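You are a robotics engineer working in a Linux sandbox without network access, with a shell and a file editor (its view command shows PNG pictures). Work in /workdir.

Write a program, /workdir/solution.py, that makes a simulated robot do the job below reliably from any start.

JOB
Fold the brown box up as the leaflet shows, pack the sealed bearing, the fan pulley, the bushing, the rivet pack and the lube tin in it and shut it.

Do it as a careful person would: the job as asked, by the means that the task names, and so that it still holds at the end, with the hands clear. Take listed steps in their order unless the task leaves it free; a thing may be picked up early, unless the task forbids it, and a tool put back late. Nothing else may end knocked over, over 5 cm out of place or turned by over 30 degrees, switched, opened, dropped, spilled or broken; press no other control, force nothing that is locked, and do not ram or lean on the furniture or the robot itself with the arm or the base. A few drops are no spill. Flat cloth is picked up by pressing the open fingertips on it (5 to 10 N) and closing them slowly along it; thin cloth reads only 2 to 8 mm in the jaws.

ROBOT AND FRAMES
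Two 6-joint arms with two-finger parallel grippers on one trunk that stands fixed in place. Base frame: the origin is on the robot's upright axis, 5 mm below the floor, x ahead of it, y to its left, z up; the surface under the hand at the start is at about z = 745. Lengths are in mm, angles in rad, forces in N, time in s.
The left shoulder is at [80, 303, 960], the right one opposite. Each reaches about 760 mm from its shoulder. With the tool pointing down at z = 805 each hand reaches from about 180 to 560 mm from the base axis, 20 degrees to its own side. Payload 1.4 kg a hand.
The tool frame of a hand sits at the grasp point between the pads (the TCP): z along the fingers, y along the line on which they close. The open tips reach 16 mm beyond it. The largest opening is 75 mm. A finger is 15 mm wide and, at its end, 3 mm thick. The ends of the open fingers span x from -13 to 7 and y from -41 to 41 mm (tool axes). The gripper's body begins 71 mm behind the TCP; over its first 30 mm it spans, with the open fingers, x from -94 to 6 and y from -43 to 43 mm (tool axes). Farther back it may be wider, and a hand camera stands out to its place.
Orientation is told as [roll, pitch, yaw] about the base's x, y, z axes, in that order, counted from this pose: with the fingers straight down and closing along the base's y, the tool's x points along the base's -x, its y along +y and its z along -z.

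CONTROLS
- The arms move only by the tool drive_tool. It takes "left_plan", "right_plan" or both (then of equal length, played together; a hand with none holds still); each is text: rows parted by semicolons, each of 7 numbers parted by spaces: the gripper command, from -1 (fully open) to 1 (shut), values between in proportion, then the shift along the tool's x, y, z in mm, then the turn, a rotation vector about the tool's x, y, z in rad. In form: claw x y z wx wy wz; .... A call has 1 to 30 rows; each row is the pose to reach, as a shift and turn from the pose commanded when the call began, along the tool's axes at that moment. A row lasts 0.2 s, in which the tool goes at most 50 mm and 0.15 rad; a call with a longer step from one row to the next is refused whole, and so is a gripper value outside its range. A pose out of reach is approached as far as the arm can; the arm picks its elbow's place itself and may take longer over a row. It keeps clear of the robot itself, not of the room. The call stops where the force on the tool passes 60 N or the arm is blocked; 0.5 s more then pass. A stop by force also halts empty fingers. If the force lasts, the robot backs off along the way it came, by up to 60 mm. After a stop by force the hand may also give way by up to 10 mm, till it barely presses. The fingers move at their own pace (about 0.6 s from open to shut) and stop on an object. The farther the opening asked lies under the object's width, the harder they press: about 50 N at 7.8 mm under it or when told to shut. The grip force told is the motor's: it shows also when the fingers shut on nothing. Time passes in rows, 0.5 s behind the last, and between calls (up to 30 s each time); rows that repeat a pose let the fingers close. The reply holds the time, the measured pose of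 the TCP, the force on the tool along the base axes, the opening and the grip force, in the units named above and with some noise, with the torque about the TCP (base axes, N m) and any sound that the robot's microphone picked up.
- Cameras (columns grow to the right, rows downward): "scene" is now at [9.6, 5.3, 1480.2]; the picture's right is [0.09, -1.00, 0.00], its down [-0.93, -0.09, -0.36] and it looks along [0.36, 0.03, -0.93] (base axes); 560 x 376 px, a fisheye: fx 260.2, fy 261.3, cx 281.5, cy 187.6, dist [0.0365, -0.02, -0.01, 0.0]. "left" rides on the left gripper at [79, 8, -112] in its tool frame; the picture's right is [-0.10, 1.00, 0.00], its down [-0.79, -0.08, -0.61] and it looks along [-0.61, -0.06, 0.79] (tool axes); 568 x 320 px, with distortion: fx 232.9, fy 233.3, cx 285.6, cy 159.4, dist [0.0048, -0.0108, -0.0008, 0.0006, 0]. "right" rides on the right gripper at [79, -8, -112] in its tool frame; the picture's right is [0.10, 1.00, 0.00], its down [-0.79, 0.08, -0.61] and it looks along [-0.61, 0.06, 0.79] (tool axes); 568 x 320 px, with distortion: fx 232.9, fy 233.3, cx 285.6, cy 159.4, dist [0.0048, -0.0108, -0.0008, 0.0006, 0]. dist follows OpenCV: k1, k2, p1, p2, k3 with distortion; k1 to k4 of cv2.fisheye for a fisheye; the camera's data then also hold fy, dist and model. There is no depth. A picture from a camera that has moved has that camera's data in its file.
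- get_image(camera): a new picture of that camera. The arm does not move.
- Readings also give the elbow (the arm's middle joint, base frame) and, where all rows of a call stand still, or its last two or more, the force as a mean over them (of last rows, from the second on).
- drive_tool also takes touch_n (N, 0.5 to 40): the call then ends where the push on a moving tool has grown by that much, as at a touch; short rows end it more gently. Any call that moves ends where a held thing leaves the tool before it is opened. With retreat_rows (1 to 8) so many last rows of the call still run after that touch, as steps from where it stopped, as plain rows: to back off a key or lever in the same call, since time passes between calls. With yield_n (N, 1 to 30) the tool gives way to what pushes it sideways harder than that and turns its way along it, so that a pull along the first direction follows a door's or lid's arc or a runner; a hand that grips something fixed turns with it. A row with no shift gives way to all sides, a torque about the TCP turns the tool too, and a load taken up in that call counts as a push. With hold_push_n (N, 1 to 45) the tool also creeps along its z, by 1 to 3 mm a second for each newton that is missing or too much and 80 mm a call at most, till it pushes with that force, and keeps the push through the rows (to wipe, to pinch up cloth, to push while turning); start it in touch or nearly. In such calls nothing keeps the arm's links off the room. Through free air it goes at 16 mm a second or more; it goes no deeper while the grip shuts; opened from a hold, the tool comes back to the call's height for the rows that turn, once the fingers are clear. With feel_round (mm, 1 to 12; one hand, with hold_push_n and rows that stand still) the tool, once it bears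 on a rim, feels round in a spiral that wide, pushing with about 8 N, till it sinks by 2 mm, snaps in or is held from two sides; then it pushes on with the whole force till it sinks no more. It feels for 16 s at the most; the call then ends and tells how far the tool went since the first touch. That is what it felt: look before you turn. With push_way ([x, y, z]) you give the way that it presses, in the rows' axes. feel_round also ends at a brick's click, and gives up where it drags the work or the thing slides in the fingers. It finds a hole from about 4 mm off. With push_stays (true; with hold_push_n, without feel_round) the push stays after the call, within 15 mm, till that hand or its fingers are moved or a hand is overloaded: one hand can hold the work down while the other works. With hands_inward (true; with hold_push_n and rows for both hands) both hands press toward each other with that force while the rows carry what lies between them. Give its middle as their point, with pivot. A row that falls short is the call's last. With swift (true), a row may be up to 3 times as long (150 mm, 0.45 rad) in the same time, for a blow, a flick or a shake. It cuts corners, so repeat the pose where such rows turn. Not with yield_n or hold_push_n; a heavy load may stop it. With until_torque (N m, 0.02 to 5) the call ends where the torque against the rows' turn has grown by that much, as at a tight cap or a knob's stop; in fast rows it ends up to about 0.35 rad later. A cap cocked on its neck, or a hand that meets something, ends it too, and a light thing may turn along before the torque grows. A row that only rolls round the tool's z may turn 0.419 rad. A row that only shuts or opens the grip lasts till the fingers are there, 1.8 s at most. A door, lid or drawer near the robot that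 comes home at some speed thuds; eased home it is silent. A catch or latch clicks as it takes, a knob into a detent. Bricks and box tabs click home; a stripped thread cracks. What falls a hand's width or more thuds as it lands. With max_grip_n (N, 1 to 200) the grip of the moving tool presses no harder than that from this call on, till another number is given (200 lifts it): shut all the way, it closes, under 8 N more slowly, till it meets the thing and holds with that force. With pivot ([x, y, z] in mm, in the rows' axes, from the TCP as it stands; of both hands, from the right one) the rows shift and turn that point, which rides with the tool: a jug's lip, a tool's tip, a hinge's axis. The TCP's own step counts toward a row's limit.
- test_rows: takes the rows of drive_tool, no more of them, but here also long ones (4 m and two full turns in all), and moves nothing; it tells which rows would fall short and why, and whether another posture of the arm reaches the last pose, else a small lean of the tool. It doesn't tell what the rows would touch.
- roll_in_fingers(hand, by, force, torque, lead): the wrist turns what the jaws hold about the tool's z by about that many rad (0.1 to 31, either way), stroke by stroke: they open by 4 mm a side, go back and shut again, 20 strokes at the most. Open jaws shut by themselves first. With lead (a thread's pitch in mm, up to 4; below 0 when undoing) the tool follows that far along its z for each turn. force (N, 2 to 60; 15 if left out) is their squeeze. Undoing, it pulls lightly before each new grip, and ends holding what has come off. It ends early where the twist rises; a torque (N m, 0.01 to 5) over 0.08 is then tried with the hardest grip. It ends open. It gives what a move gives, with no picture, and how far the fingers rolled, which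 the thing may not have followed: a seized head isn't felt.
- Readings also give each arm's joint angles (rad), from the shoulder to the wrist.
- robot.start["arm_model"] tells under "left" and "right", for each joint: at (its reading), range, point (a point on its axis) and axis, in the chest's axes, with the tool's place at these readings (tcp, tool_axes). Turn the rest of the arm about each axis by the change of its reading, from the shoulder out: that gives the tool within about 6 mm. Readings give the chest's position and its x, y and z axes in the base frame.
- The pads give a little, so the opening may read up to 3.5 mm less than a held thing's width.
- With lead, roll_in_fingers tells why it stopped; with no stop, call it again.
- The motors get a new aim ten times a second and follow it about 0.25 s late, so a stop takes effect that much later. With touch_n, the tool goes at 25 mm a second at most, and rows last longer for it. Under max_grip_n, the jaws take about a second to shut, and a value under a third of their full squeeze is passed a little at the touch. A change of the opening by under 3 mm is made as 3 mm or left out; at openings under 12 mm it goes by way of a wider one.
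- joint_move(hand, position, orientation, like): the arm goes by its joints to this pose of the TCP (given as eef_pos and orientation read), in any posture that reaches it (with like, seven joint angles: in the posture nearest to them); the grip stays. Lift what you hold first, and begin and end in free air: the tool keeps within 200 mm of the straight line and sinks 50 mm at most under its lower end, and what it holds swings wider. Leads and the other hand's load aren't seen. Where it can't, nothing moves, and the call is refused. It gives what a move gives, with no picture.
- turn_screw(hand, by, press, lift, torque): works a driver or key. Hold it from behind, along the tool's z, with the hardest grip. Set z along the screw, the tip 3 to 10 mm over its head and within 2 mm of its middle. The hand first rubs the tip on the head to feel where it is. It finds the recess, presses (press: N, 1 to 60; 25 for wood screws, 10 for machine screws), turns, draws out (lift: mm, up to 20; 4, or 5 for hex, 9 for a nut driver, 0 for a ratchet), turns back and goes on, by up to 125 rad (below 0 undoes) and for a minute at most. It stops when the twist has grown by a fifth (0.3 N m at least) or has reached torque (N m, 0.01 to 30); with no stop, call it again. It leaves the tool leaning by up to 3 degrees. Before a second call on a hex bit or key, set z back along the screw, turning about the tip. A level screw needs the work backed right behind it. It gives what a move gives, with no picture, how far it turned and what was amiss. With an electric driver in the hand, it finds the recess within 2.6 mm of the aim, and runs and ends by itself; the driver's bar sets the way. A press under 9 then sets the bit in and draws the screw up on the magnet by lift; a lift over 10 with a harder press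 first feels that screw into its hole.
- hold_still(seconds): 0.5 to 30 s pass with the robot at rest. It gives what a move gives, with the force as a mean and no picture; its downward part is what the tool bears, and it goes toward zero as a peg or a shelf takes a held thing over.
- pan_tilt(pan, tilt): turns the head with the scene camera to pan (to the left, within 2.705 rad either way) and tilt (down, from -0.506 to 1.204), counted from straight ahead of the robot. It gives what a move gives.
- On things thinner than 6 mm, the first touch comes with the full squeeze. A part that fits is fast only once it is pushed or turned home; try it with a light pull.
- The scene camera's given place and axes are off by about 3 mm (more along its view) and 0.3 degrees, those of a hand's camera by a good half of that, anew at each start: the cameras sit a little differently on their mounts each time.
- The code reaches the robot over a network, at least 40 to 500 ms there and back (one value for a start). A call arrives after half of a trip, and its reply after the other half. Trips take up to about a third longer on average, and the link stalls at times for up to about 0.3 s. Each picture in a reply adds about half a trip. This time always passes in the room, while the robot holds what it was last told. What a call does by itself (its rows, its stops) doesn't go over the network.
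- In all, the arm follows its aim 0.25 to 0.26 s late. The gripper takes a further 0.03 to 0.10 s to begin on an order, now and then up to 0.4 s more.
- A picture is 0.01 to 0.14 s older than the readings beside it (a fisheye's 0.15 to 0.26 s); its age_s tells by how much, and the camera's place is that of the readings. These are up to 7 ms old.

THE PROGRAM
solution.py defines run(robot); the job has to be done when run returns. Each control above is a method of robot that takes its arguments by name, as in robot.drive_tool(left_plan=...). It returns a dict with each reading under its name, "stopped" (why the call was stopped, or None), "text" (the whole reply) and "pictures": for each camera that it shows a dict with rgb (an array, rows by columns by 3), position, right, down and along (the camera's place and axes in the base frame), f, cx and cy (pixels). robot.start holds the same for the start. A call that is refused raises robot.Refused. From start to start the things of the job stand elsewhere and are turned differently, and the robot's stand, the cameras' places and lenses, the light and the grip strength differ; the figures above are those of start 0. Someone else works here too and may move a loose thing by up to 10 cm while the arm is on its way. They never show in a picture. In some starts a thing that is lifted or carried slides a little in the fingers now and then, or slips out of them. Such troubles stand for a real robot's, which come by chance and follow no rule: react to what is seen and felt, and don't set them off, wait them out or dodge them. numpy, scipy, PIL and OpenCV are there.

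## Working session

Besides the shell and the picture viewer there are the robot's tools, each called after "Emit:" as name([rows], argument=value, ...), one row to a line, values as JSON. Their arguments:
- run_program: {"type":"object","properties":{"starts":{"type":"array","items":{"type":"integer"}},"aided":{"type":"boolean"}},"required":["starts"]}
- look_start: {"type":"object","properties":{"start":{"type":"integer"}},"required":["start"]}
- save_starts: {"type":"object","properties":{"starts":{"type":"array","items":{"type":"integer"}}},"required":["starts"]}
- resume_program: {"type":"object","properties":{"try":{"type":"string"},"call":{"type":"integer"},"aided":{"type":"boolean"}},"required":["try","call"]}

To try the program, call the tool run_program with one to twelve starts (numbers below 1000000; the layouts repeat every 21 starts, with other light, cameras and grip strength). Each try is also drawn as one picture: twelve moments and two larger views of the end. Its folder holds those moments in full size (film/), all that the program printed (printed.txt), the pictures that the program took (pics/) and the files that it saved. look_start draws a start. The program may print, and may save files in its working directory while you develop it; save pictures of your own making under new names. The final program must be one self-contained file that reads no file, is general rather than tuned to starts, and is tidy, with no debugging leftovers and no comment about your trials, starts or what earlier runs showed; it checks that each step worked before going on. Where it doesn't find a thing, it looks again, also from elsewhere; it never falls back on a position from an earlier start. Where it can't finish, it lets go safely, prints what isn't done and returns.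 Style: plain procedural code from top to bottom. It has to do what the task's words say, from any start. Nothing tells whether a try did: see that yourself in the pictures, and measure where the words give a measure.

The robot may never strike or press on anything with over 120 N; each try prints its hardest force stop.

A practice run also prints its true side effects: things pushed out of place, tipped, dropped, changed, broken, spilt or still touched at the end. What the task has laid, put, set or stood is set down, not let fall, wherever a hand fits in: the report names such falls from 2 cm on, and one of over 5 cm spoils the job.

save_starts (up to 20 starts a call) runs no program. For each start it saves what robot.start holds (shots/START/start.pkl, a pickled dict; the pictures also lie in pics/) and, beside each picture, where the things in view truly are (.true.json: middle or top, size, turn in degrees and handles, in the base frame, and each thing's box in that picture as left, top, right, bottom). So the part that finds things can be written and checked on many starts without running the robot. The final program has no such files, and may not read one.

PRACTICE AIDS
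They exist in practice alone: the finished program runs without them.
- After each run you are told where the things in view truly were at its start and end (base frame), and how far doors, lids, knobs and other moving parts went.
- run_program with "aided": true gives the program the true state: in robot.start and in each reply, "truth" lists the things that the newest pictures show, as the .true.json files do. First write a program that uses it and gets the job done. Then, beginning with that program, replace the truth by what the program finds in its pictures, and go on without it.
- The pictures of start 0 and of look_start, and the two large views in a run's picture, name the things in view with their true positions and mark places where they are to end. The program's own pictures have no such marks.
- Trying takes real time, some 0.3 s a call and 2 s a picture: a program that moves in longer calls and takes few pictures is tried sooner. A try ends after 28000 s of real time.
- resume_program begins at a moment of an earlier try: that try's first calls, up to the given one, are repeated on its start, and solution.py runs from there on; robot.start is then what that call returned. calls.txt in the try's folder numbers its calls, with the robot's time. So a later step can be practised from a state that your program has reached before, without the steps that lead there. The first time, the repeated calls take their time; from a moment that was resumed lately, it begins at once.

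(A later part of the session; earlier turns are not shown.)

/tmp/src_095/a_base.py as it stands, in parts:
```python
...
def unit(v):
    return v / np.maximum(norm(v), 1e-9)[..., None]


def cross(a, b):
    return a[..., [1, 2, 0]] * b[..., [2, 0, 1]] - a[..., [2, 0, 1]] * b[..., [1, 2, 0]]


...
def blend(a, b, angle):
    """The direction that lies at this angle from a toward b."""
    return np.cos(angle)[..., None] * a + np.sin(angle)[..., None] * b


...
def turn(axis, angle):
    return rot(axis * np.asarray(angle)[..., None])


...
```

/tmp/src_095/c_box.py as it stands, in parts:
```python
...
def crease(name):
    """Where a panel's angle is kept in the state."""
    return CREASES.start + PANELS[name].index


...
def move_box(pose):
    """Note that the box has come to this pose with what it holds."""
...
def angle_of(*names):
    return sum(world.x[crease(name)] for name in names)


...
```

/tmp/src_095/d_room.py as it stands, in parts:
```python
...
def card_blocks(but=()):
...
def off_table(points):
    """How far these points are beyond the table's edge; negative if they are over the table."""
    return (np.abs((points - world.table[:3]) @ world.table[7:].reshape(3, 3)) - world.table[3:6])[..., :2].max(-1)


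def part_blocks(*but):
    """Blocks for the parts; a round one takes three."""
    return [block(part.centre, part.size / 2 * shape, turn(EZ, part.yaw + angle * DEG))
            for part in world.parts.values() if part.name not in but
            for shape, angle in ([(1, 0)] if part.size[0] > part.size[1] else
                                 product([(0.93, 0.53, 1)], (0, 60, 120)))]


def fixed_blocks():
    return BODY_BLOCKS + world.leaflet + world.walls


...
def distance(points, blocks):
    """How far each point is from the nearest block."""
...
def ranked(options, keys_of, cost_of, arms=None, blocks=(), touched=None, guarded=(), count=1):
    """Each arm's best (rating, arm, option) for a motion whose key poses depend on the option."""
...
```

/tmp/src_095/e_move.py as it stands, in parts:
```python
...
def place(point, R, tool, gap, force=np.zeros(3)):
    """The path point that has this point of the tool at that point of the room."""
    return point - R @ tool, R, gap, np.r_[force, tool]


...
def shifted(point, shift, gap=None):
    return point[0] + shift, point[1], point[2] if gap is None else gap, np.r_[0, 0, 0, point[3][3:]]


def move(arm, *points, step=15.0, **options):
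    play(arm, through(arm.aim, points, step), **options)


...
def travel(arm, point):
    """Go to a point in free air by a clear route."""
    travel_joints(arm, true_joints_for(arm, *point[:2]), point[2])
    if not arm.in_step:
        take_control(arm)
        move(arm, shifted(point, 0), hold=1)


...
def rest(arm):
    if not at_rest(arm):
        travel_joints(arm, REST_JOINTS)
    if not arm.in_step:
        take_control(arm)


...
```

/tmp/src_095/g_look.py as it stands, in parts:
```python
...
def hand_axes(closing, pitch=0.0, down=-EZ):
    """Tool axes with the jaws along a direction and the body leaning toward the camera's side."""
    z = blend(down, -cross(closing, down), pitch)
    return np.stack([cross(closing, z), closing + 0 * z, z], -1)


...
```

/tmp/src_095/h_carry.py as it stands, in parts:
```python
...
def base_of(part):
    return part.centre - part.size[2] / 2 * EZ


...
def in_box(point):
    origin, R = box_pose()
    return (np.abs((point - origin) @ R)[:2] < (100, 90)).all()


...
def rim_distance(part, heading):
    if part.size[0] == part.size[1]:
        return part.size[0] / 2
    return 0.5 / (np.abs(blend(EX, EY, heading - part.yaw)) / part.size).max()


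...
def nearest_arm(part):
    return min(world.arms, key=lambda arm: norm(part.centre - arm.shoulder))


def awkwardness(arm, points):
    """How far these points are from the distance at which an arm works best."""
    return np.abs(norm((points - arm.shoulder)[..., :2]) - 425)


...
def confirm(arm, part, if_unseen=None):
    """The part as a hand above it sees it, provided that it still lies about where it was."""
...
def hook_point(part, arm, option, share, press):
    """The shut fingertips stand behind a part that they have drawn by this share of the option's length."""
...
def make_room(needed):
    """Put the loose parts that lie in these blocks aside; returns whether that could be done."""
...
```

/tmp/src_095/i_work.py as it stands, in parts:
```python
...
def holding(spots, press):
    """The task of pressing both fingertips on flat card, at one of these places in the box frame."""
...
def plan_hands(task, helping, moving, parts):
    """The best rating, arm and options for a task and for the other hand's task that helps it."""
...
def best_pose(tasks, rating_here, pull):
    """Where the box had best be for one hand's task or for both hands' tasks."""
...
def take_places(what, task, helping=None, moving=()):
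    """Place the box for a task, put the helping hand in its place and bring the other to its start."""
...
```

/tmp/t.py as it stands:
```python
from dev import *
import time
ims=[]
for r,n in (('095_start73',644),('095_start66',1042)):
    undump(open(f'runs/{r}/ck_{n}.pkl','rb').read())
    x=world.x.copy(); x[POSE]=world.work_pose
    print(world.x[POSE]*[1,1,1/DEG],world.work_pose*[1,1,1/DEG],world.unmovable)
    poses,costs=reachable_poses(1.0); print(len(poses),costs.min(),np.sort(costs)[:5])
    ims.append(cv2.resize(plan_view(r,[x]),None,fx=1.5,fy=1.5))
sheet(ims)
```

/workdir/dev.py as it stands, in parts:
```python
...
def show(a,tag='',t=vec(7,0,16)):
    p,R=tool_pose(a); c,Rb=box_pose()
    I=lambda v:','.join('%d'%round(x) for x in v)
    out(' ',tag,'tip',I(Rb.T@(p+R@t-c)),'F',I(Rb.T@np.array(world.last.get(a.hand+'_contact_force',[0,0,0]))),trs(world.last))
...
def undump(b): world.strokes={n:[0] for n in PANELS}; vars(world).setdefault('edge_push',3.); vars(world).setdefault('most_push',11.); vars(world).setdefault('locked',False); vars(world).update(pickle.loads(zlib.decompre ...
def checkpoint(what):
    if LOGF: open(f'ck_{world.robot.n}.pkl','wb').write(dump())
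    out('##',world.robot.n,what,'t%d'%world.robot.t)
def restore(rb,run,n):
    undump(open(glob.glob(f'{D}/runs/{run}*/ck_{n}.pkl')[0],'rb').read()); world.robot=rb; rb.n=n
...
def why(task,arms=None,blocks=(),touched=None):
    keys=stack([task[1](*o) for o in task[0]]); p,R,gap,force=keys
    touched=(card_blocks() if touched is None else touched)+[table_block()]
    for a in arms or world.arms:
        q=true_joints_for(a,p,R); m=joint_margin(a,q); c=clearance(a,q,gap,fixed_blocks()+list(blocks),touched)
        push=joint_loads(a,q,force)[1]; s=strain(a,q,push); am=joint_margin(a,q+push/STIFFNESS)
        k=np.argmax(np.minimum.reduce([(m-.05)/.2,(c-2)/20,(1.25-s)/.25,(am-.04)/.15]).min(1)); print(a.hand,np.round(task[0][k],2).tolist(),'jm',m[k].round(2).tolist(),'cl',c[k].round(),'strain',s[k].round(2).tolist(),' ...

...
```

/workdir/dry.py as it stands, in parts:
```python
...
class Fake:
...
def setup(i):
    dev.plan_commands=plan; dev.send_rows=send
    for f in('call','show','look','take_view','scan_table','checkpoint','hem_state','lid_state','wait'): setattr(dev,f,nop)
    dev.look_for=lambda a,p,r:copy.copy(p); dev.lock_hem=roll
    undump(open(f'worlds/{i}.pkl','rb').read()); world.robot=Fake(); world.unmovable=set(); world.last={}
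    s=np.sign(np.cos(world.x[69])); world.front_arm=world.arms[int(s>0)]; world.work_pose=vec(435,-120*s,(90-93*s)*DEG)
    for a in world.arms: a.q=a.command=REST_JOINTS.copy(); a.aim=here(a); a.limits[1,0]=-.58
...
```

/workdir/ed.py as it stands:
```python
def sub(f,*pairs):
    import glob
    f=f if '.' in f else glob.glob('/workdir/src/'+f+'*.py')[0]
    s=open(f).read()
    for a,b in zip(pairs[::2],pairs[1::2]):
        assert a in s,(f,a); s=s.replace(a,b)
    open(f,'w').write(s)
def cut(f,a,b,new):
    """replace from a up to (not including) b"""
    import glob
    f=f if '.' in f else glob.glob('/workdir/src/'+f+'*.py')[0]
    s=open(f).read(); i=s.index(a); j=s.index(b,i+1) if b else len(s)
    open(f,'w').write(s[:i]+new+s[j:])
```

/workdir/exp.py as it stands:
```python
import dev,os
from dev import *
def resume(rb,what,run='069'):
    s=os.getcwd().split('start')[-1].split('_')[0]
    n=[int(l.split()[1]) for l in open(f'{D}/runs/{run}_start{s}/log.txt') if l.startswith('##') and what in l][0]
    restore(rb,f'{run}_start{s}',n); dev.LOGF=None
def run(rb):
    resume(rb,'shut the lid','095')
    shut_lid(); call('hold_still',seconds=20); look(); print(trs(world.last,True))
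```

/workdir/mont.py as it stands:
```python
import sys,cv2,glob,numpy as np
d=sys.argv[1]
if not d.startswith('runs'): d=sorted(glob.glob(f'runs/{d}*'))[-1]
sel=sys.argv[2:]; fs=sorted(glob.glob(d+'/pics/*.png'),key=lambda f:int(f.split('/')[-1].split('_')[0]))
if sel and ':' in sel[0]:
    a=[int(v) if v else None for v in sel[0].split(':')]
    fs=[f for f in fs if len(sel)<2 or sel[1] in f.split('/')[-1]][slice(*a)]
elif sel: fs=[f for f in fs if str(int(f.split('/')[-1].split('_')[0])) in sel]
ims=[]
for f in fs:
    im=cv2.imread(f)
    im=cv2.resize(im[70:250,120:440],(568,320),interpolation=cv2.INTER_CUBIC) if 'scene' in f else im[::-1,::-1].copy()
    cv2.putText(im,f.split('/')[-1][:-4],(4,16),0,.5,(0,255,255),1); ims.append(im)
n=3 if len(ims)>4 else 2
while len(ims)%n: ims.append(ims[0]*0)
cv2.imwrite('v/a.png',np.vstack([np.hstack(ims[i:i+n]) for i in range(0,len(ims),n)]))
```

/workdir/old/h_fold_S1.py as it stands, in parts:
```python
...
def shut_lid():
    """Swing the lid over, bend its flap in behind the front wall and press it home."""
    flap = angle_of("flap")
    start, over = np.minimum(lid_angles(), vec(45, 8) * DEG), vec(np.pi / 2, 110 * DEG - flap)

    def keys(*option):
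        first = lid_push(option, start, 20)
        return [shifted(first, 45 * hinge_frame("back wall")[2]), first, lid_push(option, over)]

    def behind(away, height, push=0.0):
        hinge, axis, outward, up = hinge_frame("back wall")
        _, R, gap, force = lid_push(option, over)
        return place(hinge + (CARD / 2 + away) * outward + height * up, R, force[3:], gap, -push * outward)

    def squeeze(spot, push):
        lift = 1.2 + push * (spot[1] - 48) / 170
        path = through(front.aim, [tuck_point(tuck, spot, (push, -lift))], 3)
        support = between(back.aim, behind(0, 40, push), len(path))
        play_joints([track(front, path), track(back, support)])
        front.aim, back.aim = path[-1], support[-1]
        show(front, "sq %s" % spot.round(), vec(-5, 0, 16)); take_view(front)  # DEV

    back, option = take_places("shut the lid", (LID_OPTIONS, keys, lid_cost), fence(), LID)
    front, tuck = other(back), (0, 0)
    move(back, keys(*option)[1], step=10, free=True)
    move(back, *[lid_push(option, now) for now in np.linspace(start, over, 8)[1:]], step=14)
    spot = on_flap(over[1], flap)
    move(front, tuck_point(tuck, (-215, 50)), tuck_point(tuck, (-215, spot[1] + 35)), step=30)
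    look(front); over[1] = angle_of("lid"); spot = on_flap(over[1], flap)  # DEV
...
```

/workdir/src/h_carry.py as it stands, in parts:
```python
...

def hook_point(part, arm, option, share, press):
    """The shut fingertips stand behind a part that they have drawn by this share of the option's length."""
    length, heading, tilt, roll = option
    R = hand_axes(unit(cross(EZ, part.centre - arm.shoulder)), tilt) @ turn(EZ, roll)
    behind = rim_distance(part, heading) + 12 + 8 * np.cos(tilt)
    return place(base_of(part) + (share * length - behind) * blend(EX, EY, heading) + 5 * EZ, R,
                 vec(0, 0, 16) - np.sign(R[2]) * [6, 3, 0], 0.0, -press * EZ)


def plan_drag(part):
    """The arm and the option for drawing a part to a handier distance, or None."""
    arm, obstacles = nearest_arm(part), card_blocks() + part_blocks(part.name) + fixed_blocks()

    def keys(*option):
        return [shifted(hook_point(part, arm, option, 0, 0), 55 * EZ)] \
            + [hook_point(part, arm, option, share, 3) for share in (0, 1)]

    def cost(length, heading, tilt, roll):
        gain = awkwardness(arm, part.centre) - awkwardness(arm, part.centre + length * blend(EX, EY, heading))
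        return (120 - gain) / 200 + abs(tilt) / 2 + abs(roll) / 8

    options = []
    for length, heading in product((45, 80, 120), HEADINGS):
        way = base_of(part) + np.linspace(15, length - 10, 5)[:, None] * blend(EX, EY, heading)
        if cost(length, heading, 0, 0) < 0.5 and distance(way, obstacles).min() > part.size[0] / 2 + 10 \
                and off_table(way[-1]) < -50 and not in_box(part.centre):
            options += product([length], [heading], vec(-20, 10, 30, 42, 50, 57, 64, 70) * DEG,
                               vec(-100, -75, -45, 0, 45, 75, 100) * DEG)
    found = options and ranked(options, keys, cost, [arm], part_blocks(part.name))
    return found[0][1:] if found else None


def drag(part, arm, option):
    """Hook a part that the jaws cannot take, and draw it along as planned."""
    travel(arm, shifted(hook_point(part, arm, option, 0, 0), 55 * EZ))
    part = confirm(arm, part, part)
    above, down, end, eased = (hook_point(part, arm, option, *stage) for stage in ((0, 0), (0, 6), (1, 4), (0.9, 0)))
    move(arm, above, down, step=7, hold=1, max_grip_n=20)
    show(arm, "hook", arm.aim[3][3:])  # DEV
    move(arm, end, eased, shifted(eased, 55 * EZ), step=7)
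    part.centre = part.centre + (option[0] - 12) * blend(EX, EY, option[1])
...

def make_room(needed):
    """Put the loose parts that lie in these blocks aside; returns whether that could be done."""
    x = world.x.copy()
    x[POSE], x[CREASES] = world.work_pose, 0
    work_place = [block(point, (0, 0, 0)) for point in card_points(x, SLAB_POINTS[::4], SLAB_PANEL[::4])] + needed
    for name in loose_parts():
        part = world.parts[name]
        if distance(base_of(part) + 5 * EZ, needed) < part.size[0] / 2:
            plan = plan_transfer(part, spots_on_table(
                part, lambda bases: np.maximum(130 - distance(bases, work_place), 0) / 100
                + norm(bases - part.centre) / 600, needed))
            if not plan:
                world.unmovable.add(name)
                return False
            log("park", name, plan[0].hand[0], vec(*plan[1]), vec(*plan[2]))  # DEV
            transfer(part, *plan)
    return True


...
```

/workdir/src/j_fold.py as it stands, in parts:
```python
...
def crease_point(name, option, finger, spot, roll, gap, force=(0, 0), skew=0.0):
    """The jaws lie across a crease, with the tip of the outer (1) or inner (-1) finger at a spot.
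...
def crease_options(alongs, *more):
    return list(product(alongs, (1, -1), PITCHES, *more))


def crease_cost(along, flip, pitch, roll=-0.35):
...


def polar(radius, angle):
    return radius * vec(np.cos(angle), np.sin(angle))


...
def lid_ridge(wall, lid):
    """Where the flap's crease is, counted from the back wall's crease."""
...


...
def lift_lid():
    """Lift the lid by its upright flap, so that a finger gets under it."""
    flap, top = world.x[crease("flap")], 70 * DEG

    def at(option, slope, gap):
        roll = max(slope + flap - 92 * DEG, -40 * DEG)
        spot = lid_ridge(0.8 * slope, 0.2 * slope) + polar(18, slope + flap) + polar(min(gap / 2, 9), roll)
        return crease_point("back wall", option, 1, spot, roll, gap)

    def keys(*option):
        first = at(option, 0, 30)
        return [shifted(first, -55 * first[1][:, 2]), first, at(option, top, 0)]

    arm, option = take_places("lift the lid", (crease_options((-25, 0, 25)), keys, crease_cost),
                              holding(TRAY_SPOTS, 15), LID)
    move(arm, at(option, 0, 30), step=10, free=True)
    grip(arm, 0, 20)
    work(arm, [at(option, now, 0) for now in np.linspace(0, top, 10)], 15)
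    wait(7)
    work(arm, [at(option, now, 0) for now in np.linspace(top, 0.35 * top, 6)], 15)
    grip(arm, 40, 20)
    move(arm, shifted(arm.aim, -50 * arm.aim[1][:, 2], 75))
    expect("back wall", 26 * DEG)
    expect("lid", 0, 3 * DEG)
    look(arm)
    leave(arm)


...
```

View /workdir/v/a.png

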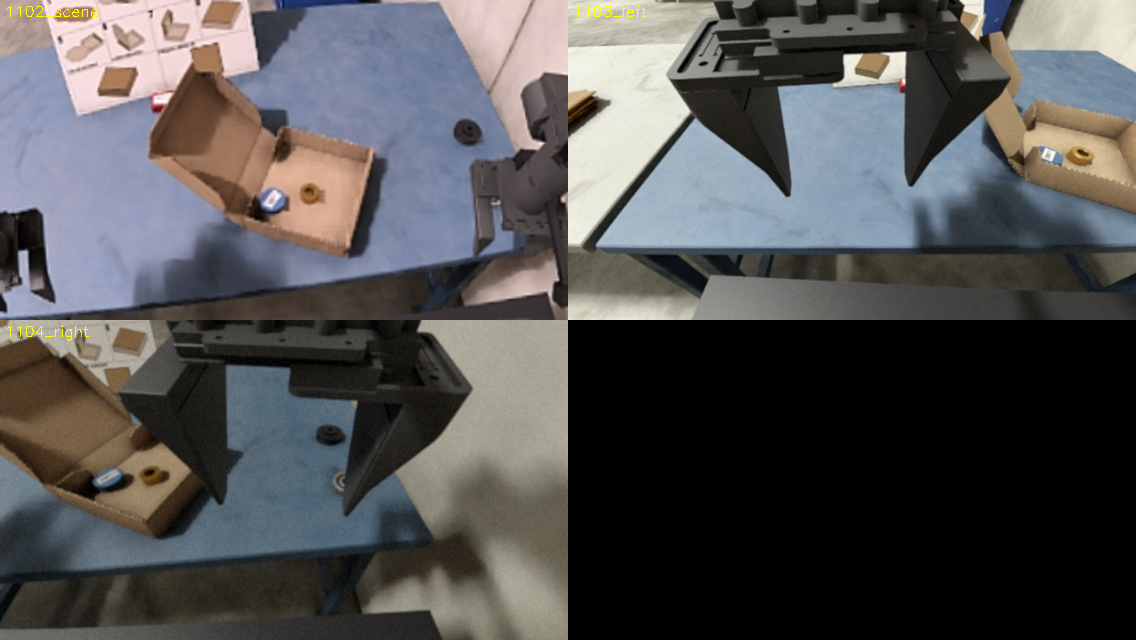

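```bash
cd /workdir && echo $PYTHONPATH; cat > py <<'E'
#!/bin/bash
cd /workdir; OMP_NUM_THREADS=1 PYTHONPATH=$PYTHONPATH:/workdir exec python "$@"
E
chmod +x py; ./py /tmp/t.py
```

```text
[ 360.  -367.1  -21.5] [ 435. -120.   -3.] {'rivet pack', 'lube tin'}
565 0.9337463485641229 [0.9 0.9 1.  1.  1. ]
[433.7 -97.7 -22.8] [ 425. -100.  -23.] set()
1170 0.04430222007751243 [0.  1.  1.1 1.1 1.1]
```

View /workdir/v/a.png

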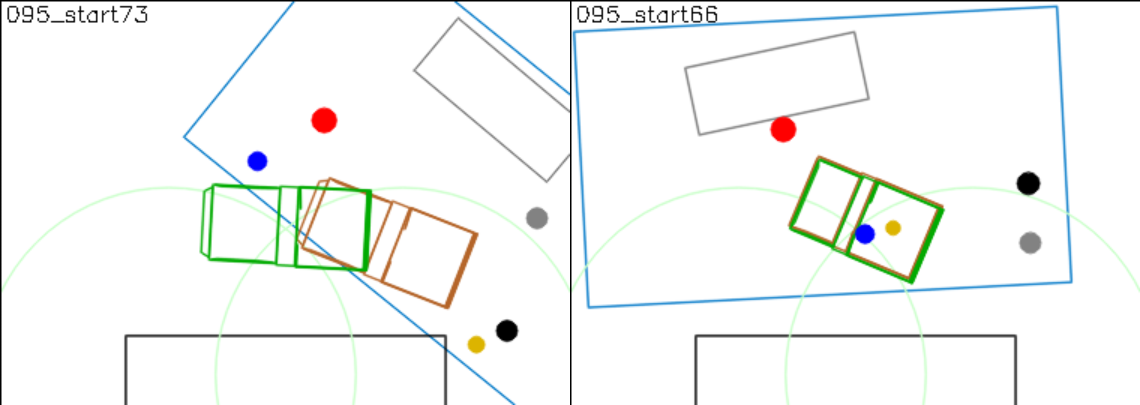

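```bash
cd /workdir && ls -d runs/*start31 runs/*start52 runs/*start10 2>/dev/null; cat dry.py; cat > /tmp/t.py <<'E'
from dev import *
import dev,time
undump(open(f'runs/095_start73/ck_644.pkl','rb').read())
print(np.round(world.x[CREASES]/DEG))
class Stop(Exception): pass
def tp(what,task,helping=None,moving=()):
    why(task,touched=card_blocks(moving))
    print(ranked(*task,touched=card_blocks(moving)))
    why(helping)
    print(plan_hands(task,helping,moving,[])[0])
    def rh():
        r=plan_hands(task,helping,moving,[])[0]; print(world.x[POSE]*[1,1,1/DEG],r,end='; '); return r
    print(best_pose([task,helping],rh,1.0))
    raise Stop
dev.take_places=tp
try: lift_lid()
except Stop: pass
E
./py /tmp/t.py 2>&1 | cut -c1-1500
```

```text
runs/046_start31
runs/069_start52
"""kinematic dry run of the whole job on a layout: catches coding and planning errors"""
import sys,time,traceback,pickle,numpy as np,copy
import dev
from dev import *
class Fake:
    n=0;t=0;note={}
    class Refused(Exception):pass
def send(arms,commands,**o):
    Fake.n+=1;Fake.t+=len(commands)*.2+.9
    for k,a in enumerate(arms):
        a.command,a.gap=commands[-1,k,:6],commands[-1,k,6]; a.q=getattr(a,'_read',a.command); a.read_p=chain(a,a.q)[0]
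        near=[p.size[1] for p in world.parts.values() if norm(p.centre-tool_pose(a)[0])<25]+([a.load.size[1]] if a.load else [])
        a.read_gap=max([3,a.gap+15*(a.gap==45),9*(angle_of('front wall')>.6)]+near); a.read_grip=10
    return len(commands)
pc=dev.plan_commands
def plan(arm,*a):
    p=pc(arm,*a); arm._read=p.read; return p
def nop(*a,**k): return [0]
rh=dev.lock_hem
def roll(*a): rh(*a); world.locked=True
def setup(i):
    dev.plan_commands=plan; dev.send_rows=send
    for f in('call','show','look','take_view','scan_table','checkpoint','hem_state','lid_state','wait'): setattr(dev,f,nop)
    dev.look_for=lambda a,p,r:copy.copy(p); dev.lock_hem=roll
    undump(open(f'worlds/{i}.pkl','rb').read()); world.robot=Fake(); world.unmovable=set(); world.last={}
    s=np.sign(np.cos(world.x[69])); world.front_arm=world.arms[int(s>0)]; world.work_pose=vec(435,-120*s,(90-93*s)*DEG)
    for a in world.arms: a.q=a.command=REST_JOINTS.copy(); a.aim=here(a); a.limits[1,0]=-.58
if __name__=='__main__':
  verbose='-v' in sys.argv
  for i in [a for a in sys.argv[1:] if a[0]!='-']:
    setup(int(i)); Fake.n=0; o=[]; t0=time.time()
    def lg(*a):
        if verbose: out(*a)
        elif a[0]=='plan': o.append('%s%.1f'%(a[2],a[-1]))
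        elif a[0]=='slide': o.append('@%d,%d,%d'%tuple(a[1]))
        elif a[0] in('park','pack'): o.append(a[0]+':'+a[1][0]+a[2]+('' if a[0]=='park' or in_box(a[4][:3]) else '~'))
        elif a[0]=='carry' and a[1]>95: o.append('^%d'%a[1])
        elif a[0]=='drag': o.append('drag:'+a[1][0]+a[2])
    dev.log=lg; dev.print=lambda *a:(o.append('!'+a[0]) if '!'+a[0] not in o else 0) if not verbose else print(*a)
    try:
        if '-p' in sys.argv: undump(open(f'worlds/{i}_fold_lid.pkl','rb').read())
        for f in (fold_tray,fold_front,fold_lid,pack_parts,shut_box)[3*('-p' in sys.argv):]: f(); o.append('|'); open(f'worlds/{i}_{f.__name__}.pkl','wb').write(dump())
    except Exception as e: o.append('EXC %r %s'%(e,[f'{f.name}:{f.lineno}' for f in traceback.extract_tb(e.__traceback__)[-3:]] if not isinstance(e,Failed) else ''))
    print(i,*o,'calls',Fake.n,'cpu %d'%(time.time()-t0),flush=True)
[-0. 88. 82. 98.  0. -0. 58. 88. 90. 90. 96. 89. 90. 94. 94.]
left [-25.0, 1.0, 0.7] jm [0.93, 1.11, -0.7] cl [ 73.  38. -16.] strain [0.0, 0.0, 0.0] aim [0.93, 1.11, -0.7]
right [-25.0, 1.0, 0.7] jm [-0.15, 0.13, 0.23] cl [ 40.  38. 108.] strain [0.0, 0.0, 0.0] aim [-0.15, 0.13, 0.23]
[]
left [-30.0, 30.0, 0.52, 0.61] jm [-0.26, -0.18, -0.18] cl [ -7. -29. -29.] strain [0.0, 0.0, 0.76] aim [-0.26, -0.18, -0.12]
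right [0.0, 30.0, 0.0, 0.26] jm [0.61, 0.61, 0.61] cl [116.  53.  53.] strain [0.0, 0.0, 0.19] aim [0.61, 0.61, 0.61]
0
[ 460. -200.   17.] 0; [ 510. -160.   27.] 0; [ 510. -160.   47.] 0; [ 435. -240.   17.] 0; [ 435. -240.    7.] 0; [ 485. -200.   17.] 0; [ 485. -200.   27.] 0; [ 485. -200.   47.] 0; [ 535. -160.   27.] 0; [ 385. -280.    7.] 0; [ 485. -200.   37.] 0; [ 460. -200.   27.] 0; [ 510. -160.   37.] 0; [ 535. -120.   27.] 0; [ 435. -240.   27.] 0; [ 360.  -367.1   -0.4]
```

```bash
cd /workdir && cat > /tmp/t.py <<'E'
from dev import *
import dev,time
undump(open(f'runs/095_start73/ck_644.pkl','rb').read())
print([w[:7] for w in world.walls], world.table)
class Stop(Exception): pass
def tp(what,task,helping=None,moving=()):
  for p in ((460,-200,17),(510,-160,27),(435,-240,-3)):
    move_box(vec(*p)*[1,1,DEG]); print(p)
    why(task,touched=card_blocks(moving))
    why(helping)
  raise Stop
dev.take_places=tp
try: lift_lid()
except Stop: pass
E
./py /tmp/t.py 2>&1 | cut -c1-1500; grep -n "walls" src/g_*.py; sed -n '/^def survey/,$p' src/g_look.py
```

```text
[array([-131.2, -956.6, 1000. , 1500. ,  200. , 1000. ,    0. ]), array([ 913.4,  333.5, 1000. , 1500. ,  200. , 1000. ,    0. ])] [ 554.3 -443.7  749.8  354.   620.     0.1    0.     0.8    0.6    0.    -0.6    0.8    0.     0.     0.     1. ]
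(460, -200, 17)
left [25.0, 1.0, 0.7] jm [0.18, 0.32, -0.88] cl [-3. 37.  9.] strain [0.0, 0.0, 0.0] aim [0.18, 0.32, -0.88]
right [25.0, 1.0, 0.7] jm [0.1, 0.13, 0.76] cl [  0.  34. 134.] strain [0.0, 0.0, 0.0] aim [0.1, 0.13, 0.76]
left [-30.0, 30.0, 1.05, 0.61] jm [0.17, 0.24, 0.24] cl [62. 19. 19.] strain [0.0, 0.0, 0.71] aim [0.17, 0.24, 0.28]
right [0.0, 30.0, 0.52, 0.26] jm [0.59, 0.69, 0.69] cl [119.  57.  57.] strain [0.0, 0.0, 0.29] aim [0.59, 0.69, 0.69]
(510, -160, 27)
left [25.0, 1.0, 0.7] jm [0.15, 0.27, -1.0] cl [-3. 38.  3.] strain [0.0, 0.0, 0.0] aim [0.15, 0.27, -1.0]
right [25.0, 1.0, 0.7] jm [0.23, 0.21, 0.88] cl [  1.  30. 131.] strain [0.0, 0.0, 0.0] aim [0.23, 0.21, 0.88]
left [-30.0, 30.0, 0.52, 0.61] jm [0.2, 0.27, 0.27] cl [86. 34. 34.] strain [0.0, 0.0, 0.74] aim [0.2, 0.27, 0.31]
right [-30.0, 30.0, 2.09, 0.26] jm [0.68, 0.78, 0.78] cl [113.  49.  49.] strain [0.0, 0.0, 0.34] aim [0.68, 0.78, 0.83]
(435, -240, -3)
left [25.0, 1.0, 0.7] jm [0.61, 0.78, -0.46] cl [73. 38. 20.] strain [0.0, 0.0, 0.0] aim [0.61, 0.78, -0.46]
right [0.0, 1.0, 0.7] jm [-0.3, -0.13, 0.62] cl [ -8. -10. 134.] strain [0.0, 0.0, 0.0] aim [-0.3, -0.13, 0.62]
left [-30.0, 30.0, 0.52, 0.61] jm [0.14, 0.21, 0.21] cl [62.  5.  5.] strain [0.0, 0.0, 0.76] aim [0.14, 0.21, 0.25]
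right [30.0, 30.0, 0.52, 0.26] jm [0.62, 0.79, 0.79] cl [114.  49.  49.] strain [0.0, 0.0, 0.29] aim [0.62, 0.79, 0.79]
src/g_find.py:93:    walls = [block(R @ vec(500, end, 1000), (1500, 200, 1000), R) for end in (right - 210, left + 210)]
src/g_find.py:94:    world.walls = [wall for wall in walls
def survey():
    """Find the blank, the table, the leaflet, the arms' errors and the parts."""
    for arm in world.arms:
        take_control(arm)
    for arm in world.arms:
        rest(arm)
    for pan in (-0.1, 0.5, -0.7):
        call("pan_tilt", pan=pan, tilt=1.08)
        views = [view_past(arm, [0.9]) for arm in world.arms]
        if find_blank(*room_map(views)):
            break
    else:
        raise Failed("not found: the flat box")
    find_furniture(*room_map(views))
    lid_side = np.sign(np.cos(world.x[POSE][2]))
    world.front_arm = world.arms[int(lid_side > 0)]
    world.work_pose = vec(435, -120 * lid_side, (90 - 93 * lid_side) * DEG)
    calibrate_arms()
    find_furniture(*room_map(views))
    search_parts()
```

```bash
cd /workdir && ls runs/095_start73/pics | head -30 | tr '\n' ' '; ./py mont.py 095_start73 0 1 2 3 4 5 2>&1 | tail -1
```

```text
000_left.json 000_left.png 000_right.json 000_right.png 000_scene.json 000_scene.png 008_scene.json 008_scene.png 012_scene.json 012_scene.png 014_scene.json 014_scene.png 016_left.json 016_left.png 019_left.json 019_left.png 022_left.json 022_left.png 024_left.json 024_left.png 027_left.json 027_left.png 029_left.json 029_left.png 032_left.json 032_left.png 035_left.json 035_left.png 039_right.json 039_right.png 
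```

```bash
cd /workdir && cat > /tmp/e.py <<'E'
from ed import *
cut('j_fold','''    flap, top = world.x[crease("flap")], 70 * DEG''','''    move(arm, at(option, 0, 30), step=10, free=True)''','''    flap = angle_of("flap")

    def at(option, slope, gap):
        *posture, top, follow = option
        roll = max(follow * slope + flap - 92 * DEG, -40 * DEG)
        spot = lid_ridge(0.8 * slope, 0.2 * slope) + polar(18, slope + flap) + polar(min(gap / 2, 9), roll)
        return crease_point("back wall", posture, 1, spot, roll, gap)

    def keys(*option):
        first = at(option, 0, 30)
        return [shifted(first, -55 * first[1][:, 2]), first, at(option, option[3], 0)]

    def cost(along, flip, pitch, top, follow):
        return crease_cost(along, flip, pitch) + 1.5 * (70 * DEG - top) + 1.5 * (1 - follow)

    options = crease_options((-25, 0, 25), vec(70, 54) * DEG, (1, 0.7))
    arm, option = take_places("lift the lid", (options, keys, cost), holding(TRAY_SPOTS, 15), LID)
    top = option[3]
''')
sub('j_fold','''        *posture, top, follow = option
        roll = max(follow''','''        *posture, _, follow = option
        roll = max(follow''')
sub('dry.py','''    undump(open(f'worlds/{i}.pkl','rb').read()); world.robot=Fake(); world.unmovable=set(); world.last={}
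''','''    if ':' in i:
        restore(Fake(),*i.split(':')); world.robot=Fake(); world.last={}; return
    undump(open(f'worlds/{i}.pkl','rb').read()); world.robot=Fake(); world.unmovable=set(); world.last={}; world.locked=False
''','setup(int(i))','setup(i)',"[3*('-p' in sys.argv):]","[3*('-p' in sys.argv or world.tray_ready):]")
E
./py /tmp/e.py; ./py dry.py 095_start73:644
```

```text
095_start73:644 | | @385,-280,-23 EXC AttributeError("'int' object has no attribute 'score'") ['take_stock:307', 'best_set:218', '<lambda>:218'] calls 7 cpu 3
```

```bash
cd /workdir && sed -i "s/'scan_table','checkpoint'/'scan_table','best_set','note_parts','search_parts','checkpoint'/" dry.py && ./py dry.py 095_start73:644
```

```text
095_start73:644 | | @385,-280,-23 l0.1 @485,-160,-3 l-0.0 | pack:br @525,-100,-23 drag:rr drag:rr pack:rr @450,-180,-23 pack:ll ^121 pack:sr pack:fr | | calls 155 cpu 95
```

```bash
cd /workdir && cat > /tmp/e.py <<'E'
from ed import *
cut('h_carry','def hook_point(','def make_room(','''def hook_point(part, arm, option, share, press):
    """The shut fingertips stand behind a part, or on it, and have drawn it by this share of the option's length."""
    length, heading, tilt, roll, on_top = option
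    R, way = hand_axes(unit(cross(EZ, part.centre - arm.shoulder)), tilt) @ turn(EZ, roll), blend(EX, EY, heading)
    start = part.size[2] * EZ if on_top else 5 * EZ - (rim_distance(part, heading) + 12 + 8 * np.cos(tilt)) * way
    return place(base_of(part) + start + share * length * way, R, vec(0, 0, 16) - np.sign(R[2]) * [6, 3, 0], 0.0,
                 press * (on_top * (0.7 * (share > 0) * way - EZ) - EZ))


def plan_drag(part):
    """The arm and the option for drawing a part to a handier distance, or None."""
    arm, obstacles = nearest_arm(part), card_blocks() + part_blocks(part.name) + fixed_blocks()
    room = min(part.size[0] / 2 + 10, distance(base_of(part), obstacles) + 5)

    def keys(*option):
        return [shifted(hook_point(part, arm, option, 0, 0), 55 * EZ)] \\
            + [hook_point(part, arm, option, share, 3) for share in (0, 1)]

    def cost(length, heading, tilt=0, roll=0, on_top=0):
        gain = awkwardness(arm, part.centre) - awkwardness(arm, part.centre + length * blend(EX, EY, heading))
        return (120 - gain) / 200 + abs(tilt) / 2 + abs(roll) / 8 + 0.6 * on_top

    options = []
    for length, heading in product((45, 80, 120), HEADINGS):
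        way = base_of(part) + np.linspace(15, length - 10, 5)[:, None] * blend(EX, EY, heading)
        if cost(length, heading) < 0.5 and distance(way, obstacles).min() > room \\
                and off_table(way[-1]) < -50 and not in_box(part.centre):
            options += product([length], [heading], vec(-20, 10, 30, 42, 50, 57, 64, 70) * DEG,
                               vec(-100, -75, -45, 0, 45, 75, 100) * DEG, (0, 1))
    found = options and ranked(options, keys, cost, [arm], part_blocks(part.name))
    return found[0][1:] if found else None


def drag(part, arm, option):
    """Hook a part that the jaws cannot take, and draw it along as planned."""
    travel(arm, shifted(hook_point(part, arm, option, 0, 0), 55 * EZ))
    part = confirm(arm, part, part)
    above, down, *drawn, eased = (hook_point(part, arm, option, *stage)
                                  for stage in ((0, 0), (0, 5), (0.1, 4), (1, 4), (0.9, 0)))
    move(arm, above, down, step=7, hold=1, max_grip_n=20)
    show(arm, "hook", arm.aim[3][3:])  # DEV
    move(arm, *drawn, eased, shifted(eased, 55 * EZ), step=7)
    part.centre = part.centre + (option[0] - 12) * blend(EX, EY, option[1])
    rest(arm)


''')
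E
./py /tmp/e.py; sed -i "s/\[3\*('-p' in sys.argv or world.tray_ready):\]/[3*('-p' in sys.argv or world.tray_ready):]/" dry.py; ./py dry.py -v 095_start66:1042 | cut -c1-150 | head -20
```

```text
drag rivet pack l [120. 2.9 0.9 0. 1. ]
pack rivet pack l [584.7 213.5 743.8 6.3 0.6] [380. -111.9 746.8 1. 0.6]
carry 89.17679000016585
miss [0. 0. -0.]
width 40.0
pack fan pulley r [550.5 -443. 743.8 0. 0.4] [492. -72.4 746.8 2.1 0.4]
carry 89.4570909397612
miss [0.1 -0. -0. ]
width 56.0
pack sealed bearing r [398.1 -447.9 743.8 0. 0.4] [461. -146. 746.8 0.3 0.4]
carry 89.4570909397612
miss [0.1 -0.1 -0. ]
width 52.0
plan shut [0. -1. 0.2] [0. -1. -0.4]
095_start66:1042 | | calls 73 cpu 10
```

```bash
cd /workdir && cat > exp_from.py <<'E'
import dev,os
from dev import *
RUN,CK='095_start66',1042
def run(rb):
    restore(rb,RUN,CK)
    for f in (fold_tray,fold_front,fold_lid,pack_parts,shut_box)[3*world.tray_ready:]: f()
    checkpoint('end')
E
cp exp_from.py exp.py
```

```text
(no output)
```

Emit:
resume_program(try="095_start66", call=1042, aided=true)

```text
start 66: the program ran to its end; ended at 2408 s after 54 calls; force stops 2, the hardest at 60 N; side effects: none; picture: runs/098_start66/film.png
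truly, at the start (base frame, mm): brown box middle [429.0, 8.0, 743.0], turned -15.0 degrees; sealed bearing middle [442.0, -344.0, 750.0], turned 105.0 degrees; brown box inside top [429.0, 10.0, 745.0], turned -15.0 degrees; fan pulley middle [350.0, -216.0, 753.0], turned 54.0 degrees; bushing middle [439.0, -233.0, 751.0], turned -102.0 degrees; rivet pack middle [650.0, 190.0, 753.0], turned 104.0 degrees; lube tin middle [411.0, 428.0, 751.0], turned -175.0 degrees; brown box left front ear middle [278.0, -74.0, 743.0], turned to -0.0 degrees (shut 90.0, open 0.0); brown box inner wall middle [386.0, -157.0, 743.0], turned to 0.0 degrees (shut 90.0, open 0.0); brown box wall top middle [393.0, -131.0, 743.0], turned to 0.0 degrees (shut 90.0, open 0.0); brown box front wall middle [400.0, -104.0, 743.0], turned to -0.0 degrees (shut 90.0, open 0.0); brown box left back ear middle [337.0, 151.0, 743.0], turned to 0.0 degrees (shut 90.0, open 0.0); brown box left side middle [307.0, 40.0, 743.0], turned to 0.0 degrees (shut 90.0, open 0.0); brown box left lid wing middle [375.0, 259.0, 743.0], turned to 0.0 degrees (shut 90.0, open 0.0); brown box back wall middle [458.0, 120.0, 743.0], turned to -0.0 degrees (shut 90.0, open 0.0); brown box right front ear middle [521.0, -137.0, 743.0], turned to 0.0 degrees (shut 90.0, open 0.0)
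truly, at the end (base frame, mm): brown box middle [432.0, -95.0, 743.0], turned -23.0 degrees; sealed bearing middle [396.0, -446.0, 750.0], turned 106.0 degrees; brown box inside top [433.0, -93.0, 745.0], turned -23.0 degrees; fan pulley middle [547.0, -444.0, 753.0], turned 129.0 degrees; bushing middle [429.0, -92.0, 754.0], turned -13.0 degrees; rivet pack middle [559.0, 217.0, 761.0], turned 85.0 degrees; lube tin middle [420.0, -23.0, 754.0], turned 140.0 degrees; brown box lid flap middle [527.0, 129.0, 921.0], turned to 50.7 degrees (shut 90.0, open 0.0); brown box lid middle [506.0, 78.0, 838.0], turned to 7.6 degrees (shut 90.0, open 0.0); brown box left lid wing middle [413.0, 104.0, 853.0], turned to 94.3 degrees (shut 90.0, open 0.0); brown box right lid wing middle [590.0, 29.0, 853.0], turned to 92.5 degrees (shut 90.0, open 0.0); brown box back wall middle [475.0, 7.0, 759.0], turned to 39.8 degrees (shut 90.0, open 0.0); brown box left back ear middle [399.0, 17.0, 767.0], turned to 87.9 degrees (shut 90.0, open 0.0); leaflet middle [818.0, 203.0, 874.0], turned -79.0 degrees; brown box right back ear middle [536.0, -43.0, 768.0], turned to 91.2 degrees (shut 90.0, open 0.0); brown box wall top middle [398.0, -176.0, 792.0], turned to 80.0 degrees (shut 90.0, open 0.0)
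truly, parts that move: brown box left front ear turns from 90 (shut) to 0 (open) degrees: -0 at the start, -9.6 to 139.3 on the way, 89.6 at the end; brown box inner wall turns from 90 (shut) to 0 (open) degrees: 0 at the start, -0.4 to 122.1 on the way, 99 at the end; brown box wall top turns from 90 (shut) to 0 (open) degrees: 0 at the start, -1 to 81.9 on the way, 80 at the end; brown box front wall turns from 90 (shut) to 0 (open) degrees: -0 at the start, -0.4 to 90.6 on the way, 89.5 at the end; brown box left back ear turns from 90 (shut) to 0 (open) degrees: 0 at the start, -9.6 to 149.3 on the way, 87.9 at the end; brown box left side turns from 90 (shut) to 0 (open) degrees: 0 at the start, 0 to 139.1 on the way, 90.5 at the end; brown box left lid wing turns from 90 (shut) to 0 (open) degrees: 0 at the start, -0.1 to 159.2 on the way, 94.3 at the end; brown box back wall turns from 90 (shut) to 0 (open) degrees: -0 at the start, -0.6 to 42.1 on the way, 39.8 at the end
pack the rivet pack: the rivet pack has moved
pack the rivet pack: the rivet pack has moved
pack the rivet pack: the jaws did not get the rivet pack
pack the rivet pack: the rivet pack has moved
EXC Failed("a pose is out of the left arm's reach") ['run:6', 'pack_parts:84', 'achieve:30', 'let_go:13', 'move:165', 'play:123', 'track:117']
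```

```bash
cd /workdir && cut -c1-220 runs/098_start66/log.txt | head -60; ls runs/098_start66/pics | grep png | tr '\n' ' '
```

```text
## 1042 pack the rivet pack t0
drag rivet pack l [120. 2.9 0.9 0. 1. ]
see rivet pack 0.52 [0.5 -1.5] 37.0 err [4. -1.]
 hook tip 127,364,24 F 1,0,8 B=40 Fl=51 Lfe=90 Lid=8 Lw=94 Rbe=91 Rw=92 T=80 box=(432,-95,743,-23,0)
L1050 0.94 Ls89 Rs90 Lfe90 Rfe90 Lbe84(88) Rbe91 F89 T82 I98 B36 Lid12(8) Fl51 Lw95 Rw89 @434,-97,-23 err2,-2,2,0
## 1050 pack the rivet pack t2288
drag rivet pack l [120. 2.6 0.5 0. 0. ]
see rivet pack 0.11 [18. 11.] 43.0 err [-83. 38.]
see rivet pack 0.48 [96.5 -28. ] 37.0 err [-4. -1.]
TROUBLE the rivet pack has moved
## 1059 pack the rivet pack t2308
drag rivet pack l [120. 2.9 0.7 0. 1. ]
see rivet pack 0.55 [8. -0.5] 37.0 err [4. -2.]
 hook tip 127,374,23 F -1,-1,11 F=90
## 1067 pack the rivet pack t2333
pack rivet pack l [585.4 211.4 743.8 6.3 0.7] [380.7 -111.6 746.8 1. 0.7]
carry 88.57206996714024
see rivet pack 0.61 [-15. -4.] 37.0 err [2. -3.]
TROUBLE the rivet pack has moved
CUT row 1 (row 1: joint 4 at its end (1 is at the shoulder); short by 6.0 mm and 0.0 rad)
## 1076 pack the rivet pack t2355
pack rivet pack l [570.4 207.4 743.8 6.3 0.6] [380.6 -111.3 746.8 1. 0.6]
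carry 89.17679000016585
see rivet pack 0.76 [0. -0.5] 37.0 err [2. -3.]
 at tip 12,345,-1 F 2,0,5 Lbe=88
see rivet pack 0.31 [15. -17.5] 37.0 err [6. -27.]
miss [-8.4 -5.2 -0. ]
width 22.6
TROUBLE the jaws did not get the rivet pack
## 1093 pack the rivet pack t2392
pack rivet pack l [570.4 206.9 743.8 6.2 0.4] [382.4 -105.8 746.8 0.8 0.4]
carry 89.4570909397612
see rivet pack 0.33 [-13. -16.5] 37.0 err [-2. -27.]
TROUBLE the rivet pack has moved
EXC Failed("a pose is out of the left arm's reach") ['run:6','pack_parts:84','achieve:30','let_go:13','move:165','play:123','track:117']
1111_right.png 1113_left.png 1118_scene.png 1119_left.png 1120_right.png 1122_left.png 1123_left.png 1127_scene.png 1128_left.png 1129_right.png 1131_left.png 1135_scene.png 1136_left.png 1137_right.png 1139_left.png 1144_scene.png 1145_left.png 1146_right.png 1148_left.png 1152_left.png 1161_scene.png 1162_left.png 1163_right.png 1165_left.png 
```

```bash
cd /workdir && ./py mont.py 098_start66 1148 1152 1161 1165; sed -n '/^PARTS/,$p' src/g_find.py
```

```text
PARTS = {
    "sealed bearing": (vec(52, 52, 16), (118, 118, 122), [(52, (190, 182, 175), 0), (40, (60, 55, 55), 0),
                                                          (29, (190, 182, 175), 0), (19, (62, 64, 70), 0)], 0.5),
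    "fan pulley": (vec(56, 56, 16), (42, 40, 44), [(56, (54, 50, 50), 0), (29, (28, 27, 28), 0),
                                                   (29, (59, 56, 57), 6), (11, (14, 13, 14), 6)], 0.58),
    "bushing": (vec(38, 38, 17), (92, 70, 38), [(38, (160, 115, 60), 0), (20, (45, 35, 25), 0)], 0.58),
    "rivet pack": (vec(62, 40, 21), (120, 40, 38), [((62, 40), (175, 65, 60), 0),
                                                    ((49, 26), (203, 201, 202), 0)], 0.52),
    "lube tin": (vec(50, 50, 20), (55, 78, 115), [(50, (100, 128, 172), 0), ((37, 19), (195, 193, 203), 0)], 0.56)}


def features(colour):
    """Brightness and two hues, in which light and colour cast are mere offsets."""
    return np.float32(np.log(colour) @ vec((0.17, 1, 0.7), (0.17, 0, -1.4), (0.17, -1, 0.7)))


def edge_field(image, step):
    """The direction of the edges in a picture of features, whichever side is the brighter."""
    along, across = np.gradient(image, step, axis=(0, 1))
    total = dot(along, along) + dot(across, across) + 0.035 ** 2
    return np.dstack([dot(along, along) - dot(across, across), 2 * dot(along, across)]) / total[..., None]


def likeness(image, pattern, area):
    """For each pixel: 1 if the image round it equals the pattern but for an offset, and 0 if it is unrelated."""
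    weights, pattern = area / area.sum(), pattern - pattern[area].mean(0)
    mean, own = correlate(image, weights), dot(pattern, pattern)[area].mean()
    spread = correlate(dot(image, image), weights) - dot(mean, mean)
    return 2 * sum(correlate(image[..., k], weights * pattern[..., k]) for k in range(image.shape[2])) / (spread + own)


def part_pattern(name, yaw, scale, step, slant, ground):
    """How a part looks at the level of its top, seen at a slant, and which pixels belong to it."""
    size, side, layers, _ = PARTS[name]
    grid = level_grid(0, size[0] / 2 + 16 + size[2] * norm(slant), step)[..., :2]
    image, nearest = np.zeros(grid.shape[:2] + (3,)) + ground, np.inf
    for shape, colour, height in [(layers[0][0], side, -share * size[2]) for share in (1, 0.66, 0.33)] + layers:
        points = (grid + height * slant) @ turn(EZ, yaw)[:2, :2] / scale
        outside = norm(points) - shape / 2 if np.isscalar(shape) else (np.abs(points) - vec(*shape) / 2).max(-1)
        image += np.clip(0.5 - outside / step, 0, 1)[..., None] * (colour - image)
        nearest = np.minimum(nearest, outside)
    return features(cv2.GaussianBlur(image, (0, 0), 1.2)), nearest < 8


def match_part(view, name, grid, yaws, scales, slant, ground):
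    """For each point of a grid, how well a part fits there, and the yaw and scale at which it does."""
    step, pixels = norm(grid[0, 1] - grid[0, 0]), project(view, grid)
    image, hidden = features(sample(view.colour, pixels, 4)), sample(view.hidden, pixels, 1)
    edges, options, scores = edge_field(image, step), list(product(yaws, scales)), []
    for yaw, scale in options:
        pattern, area = part_pattern(name, yaw, scale, step, slant, ground)
        scores.append((likeness(image, pattern, area) + likeness(edges, edge_field(pattern, step), area)) / 2)
    return np.max(scores, 0) * (correlate(hidden, area / area.sum()) < 0.3), vec(*options)[np.argmax(scores, 0)]


def yaws_of(name, count):
    return [0.0] if np.isscalar(PARTS[name][2][-1][0]) else np.arange(count) * np.pi / count


def find_part(view, name, near, reach, ground=TABLE_COLOUR, taken=()):
    """The best fit of a part that stands within reach of a point, other than at the places taken."""
    size = PARTS[name][0]
    top, camera = near + size[2] * EZ, camera_pose(view, world.x)[0]
    fine = np.clip(0.7 * norm(camera - top) / view.picture["f"], 1, 2.5)
    yaws, scales = yaws_of(name, 9), [1]
    for step, half in ((2.5, reach), (fine, 5)):
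        slant = np.clip((camera - top)[:2] / (camera - near)[2], -1.5, 1.5)
        grid = level_grid(top, half + 65, step)
        scores, options = match_part(view, name, grid, yaws, scales, slant, ground)
        for place in taken:
            scores *= norm(grid - place) > 27
        best = np.unravel_index(np.argmax(scores - (norm(grid - top) > half)), scores.shape)
        top, (yaw, scale) = grid[best], options[best]
        yaws, scales = yaw + vec(-12, -6, 0, 6, 12) * DEG if len(yaws) > 1 else yaws, (0.93, 1, 1.07)
    return SimpleNamespace(name=name, centre=top - size[2] / 2 * EZ, size=size * [scale, scale, 1], yaw=yaw,
                           score=scores[best])


def places_but(*names):
    return [part.centre for part in world.parts.values() if part.name not in names]


def least_score(match):
    """How well a match has to fit to be believed."""
    known, least = world.parts.get(match.name), PARTS[match.name][3]
    if known:
        least += 0.2 * (norm(match.centre - known.centre) > 130)
    elif in_box(match.centre) and world.tray_ready:
        least = 0.48
    return least + 0.12 * sum(mistake.name == match.name and norm(match.centre - mistake.centre) < 30
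                              for mistake in world.mistakes)


def scan_table(view, names):
    """The credible matches of these parts all over the table, away from the other parts."""
    grid = level_grid(vec(480, 0, table_height() + 18), vec(440, 900), 3)
    free = (off_table(grid) < 20) & (sample(covered(view, world.leaflet), project(view, grid)) == 0)
    matches = []
    for name in names:
        scores = match_part(view, name, grid, yaws_of(name, 4), [1], np.zeros(2), TABLE_COLOUR)[0] * free
        for _ in range(3):
            spot = grid.reshape(-1, 3)[scores.argmax()]
            if scores.max() > 0.3:
                matches.append(find_part(view, name, spot - 18 * EZ, 14))
            scores *= norm(grid - spot) > 35
        if name not in world.parts and world.tray_ready:
            matches.append(find_part(view, name, box_point(0, 0, CARD / 2), 110, CARD_COLOUR, places_but(name)))
    return [match for match in matches if match.score > least_score(match)
            and all(norm(match.centre - place) > 30 for place in places_but(*names))]


def best_set(matches):
    """The best choice among these matches in which no part and no place occurs twice."""
    if not matches:
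        return []
    first = max(matches, key=lambda match: match.score)
    shared = [(match.name == first.name) + int(norm(match.centre - first.centre) < 30) for match in matches]
    beside, instead = ([match for match, count in zip(matches, shared) if count < most] for most in (1, 2))
    return max([first] + best_set(beside), best_set(instead), key=lambda choice: sum(match.score for match in choice))


def note_parts(matches):
    for part in matches:
        if part.name not in world.parts or norm(part.centre - world.parts[part.name].centre) > 12: log("saw", part.name, part.centre[:2].round(), "%.2f" % part.score)  # DEV
        world.parts[part.name] = part
```

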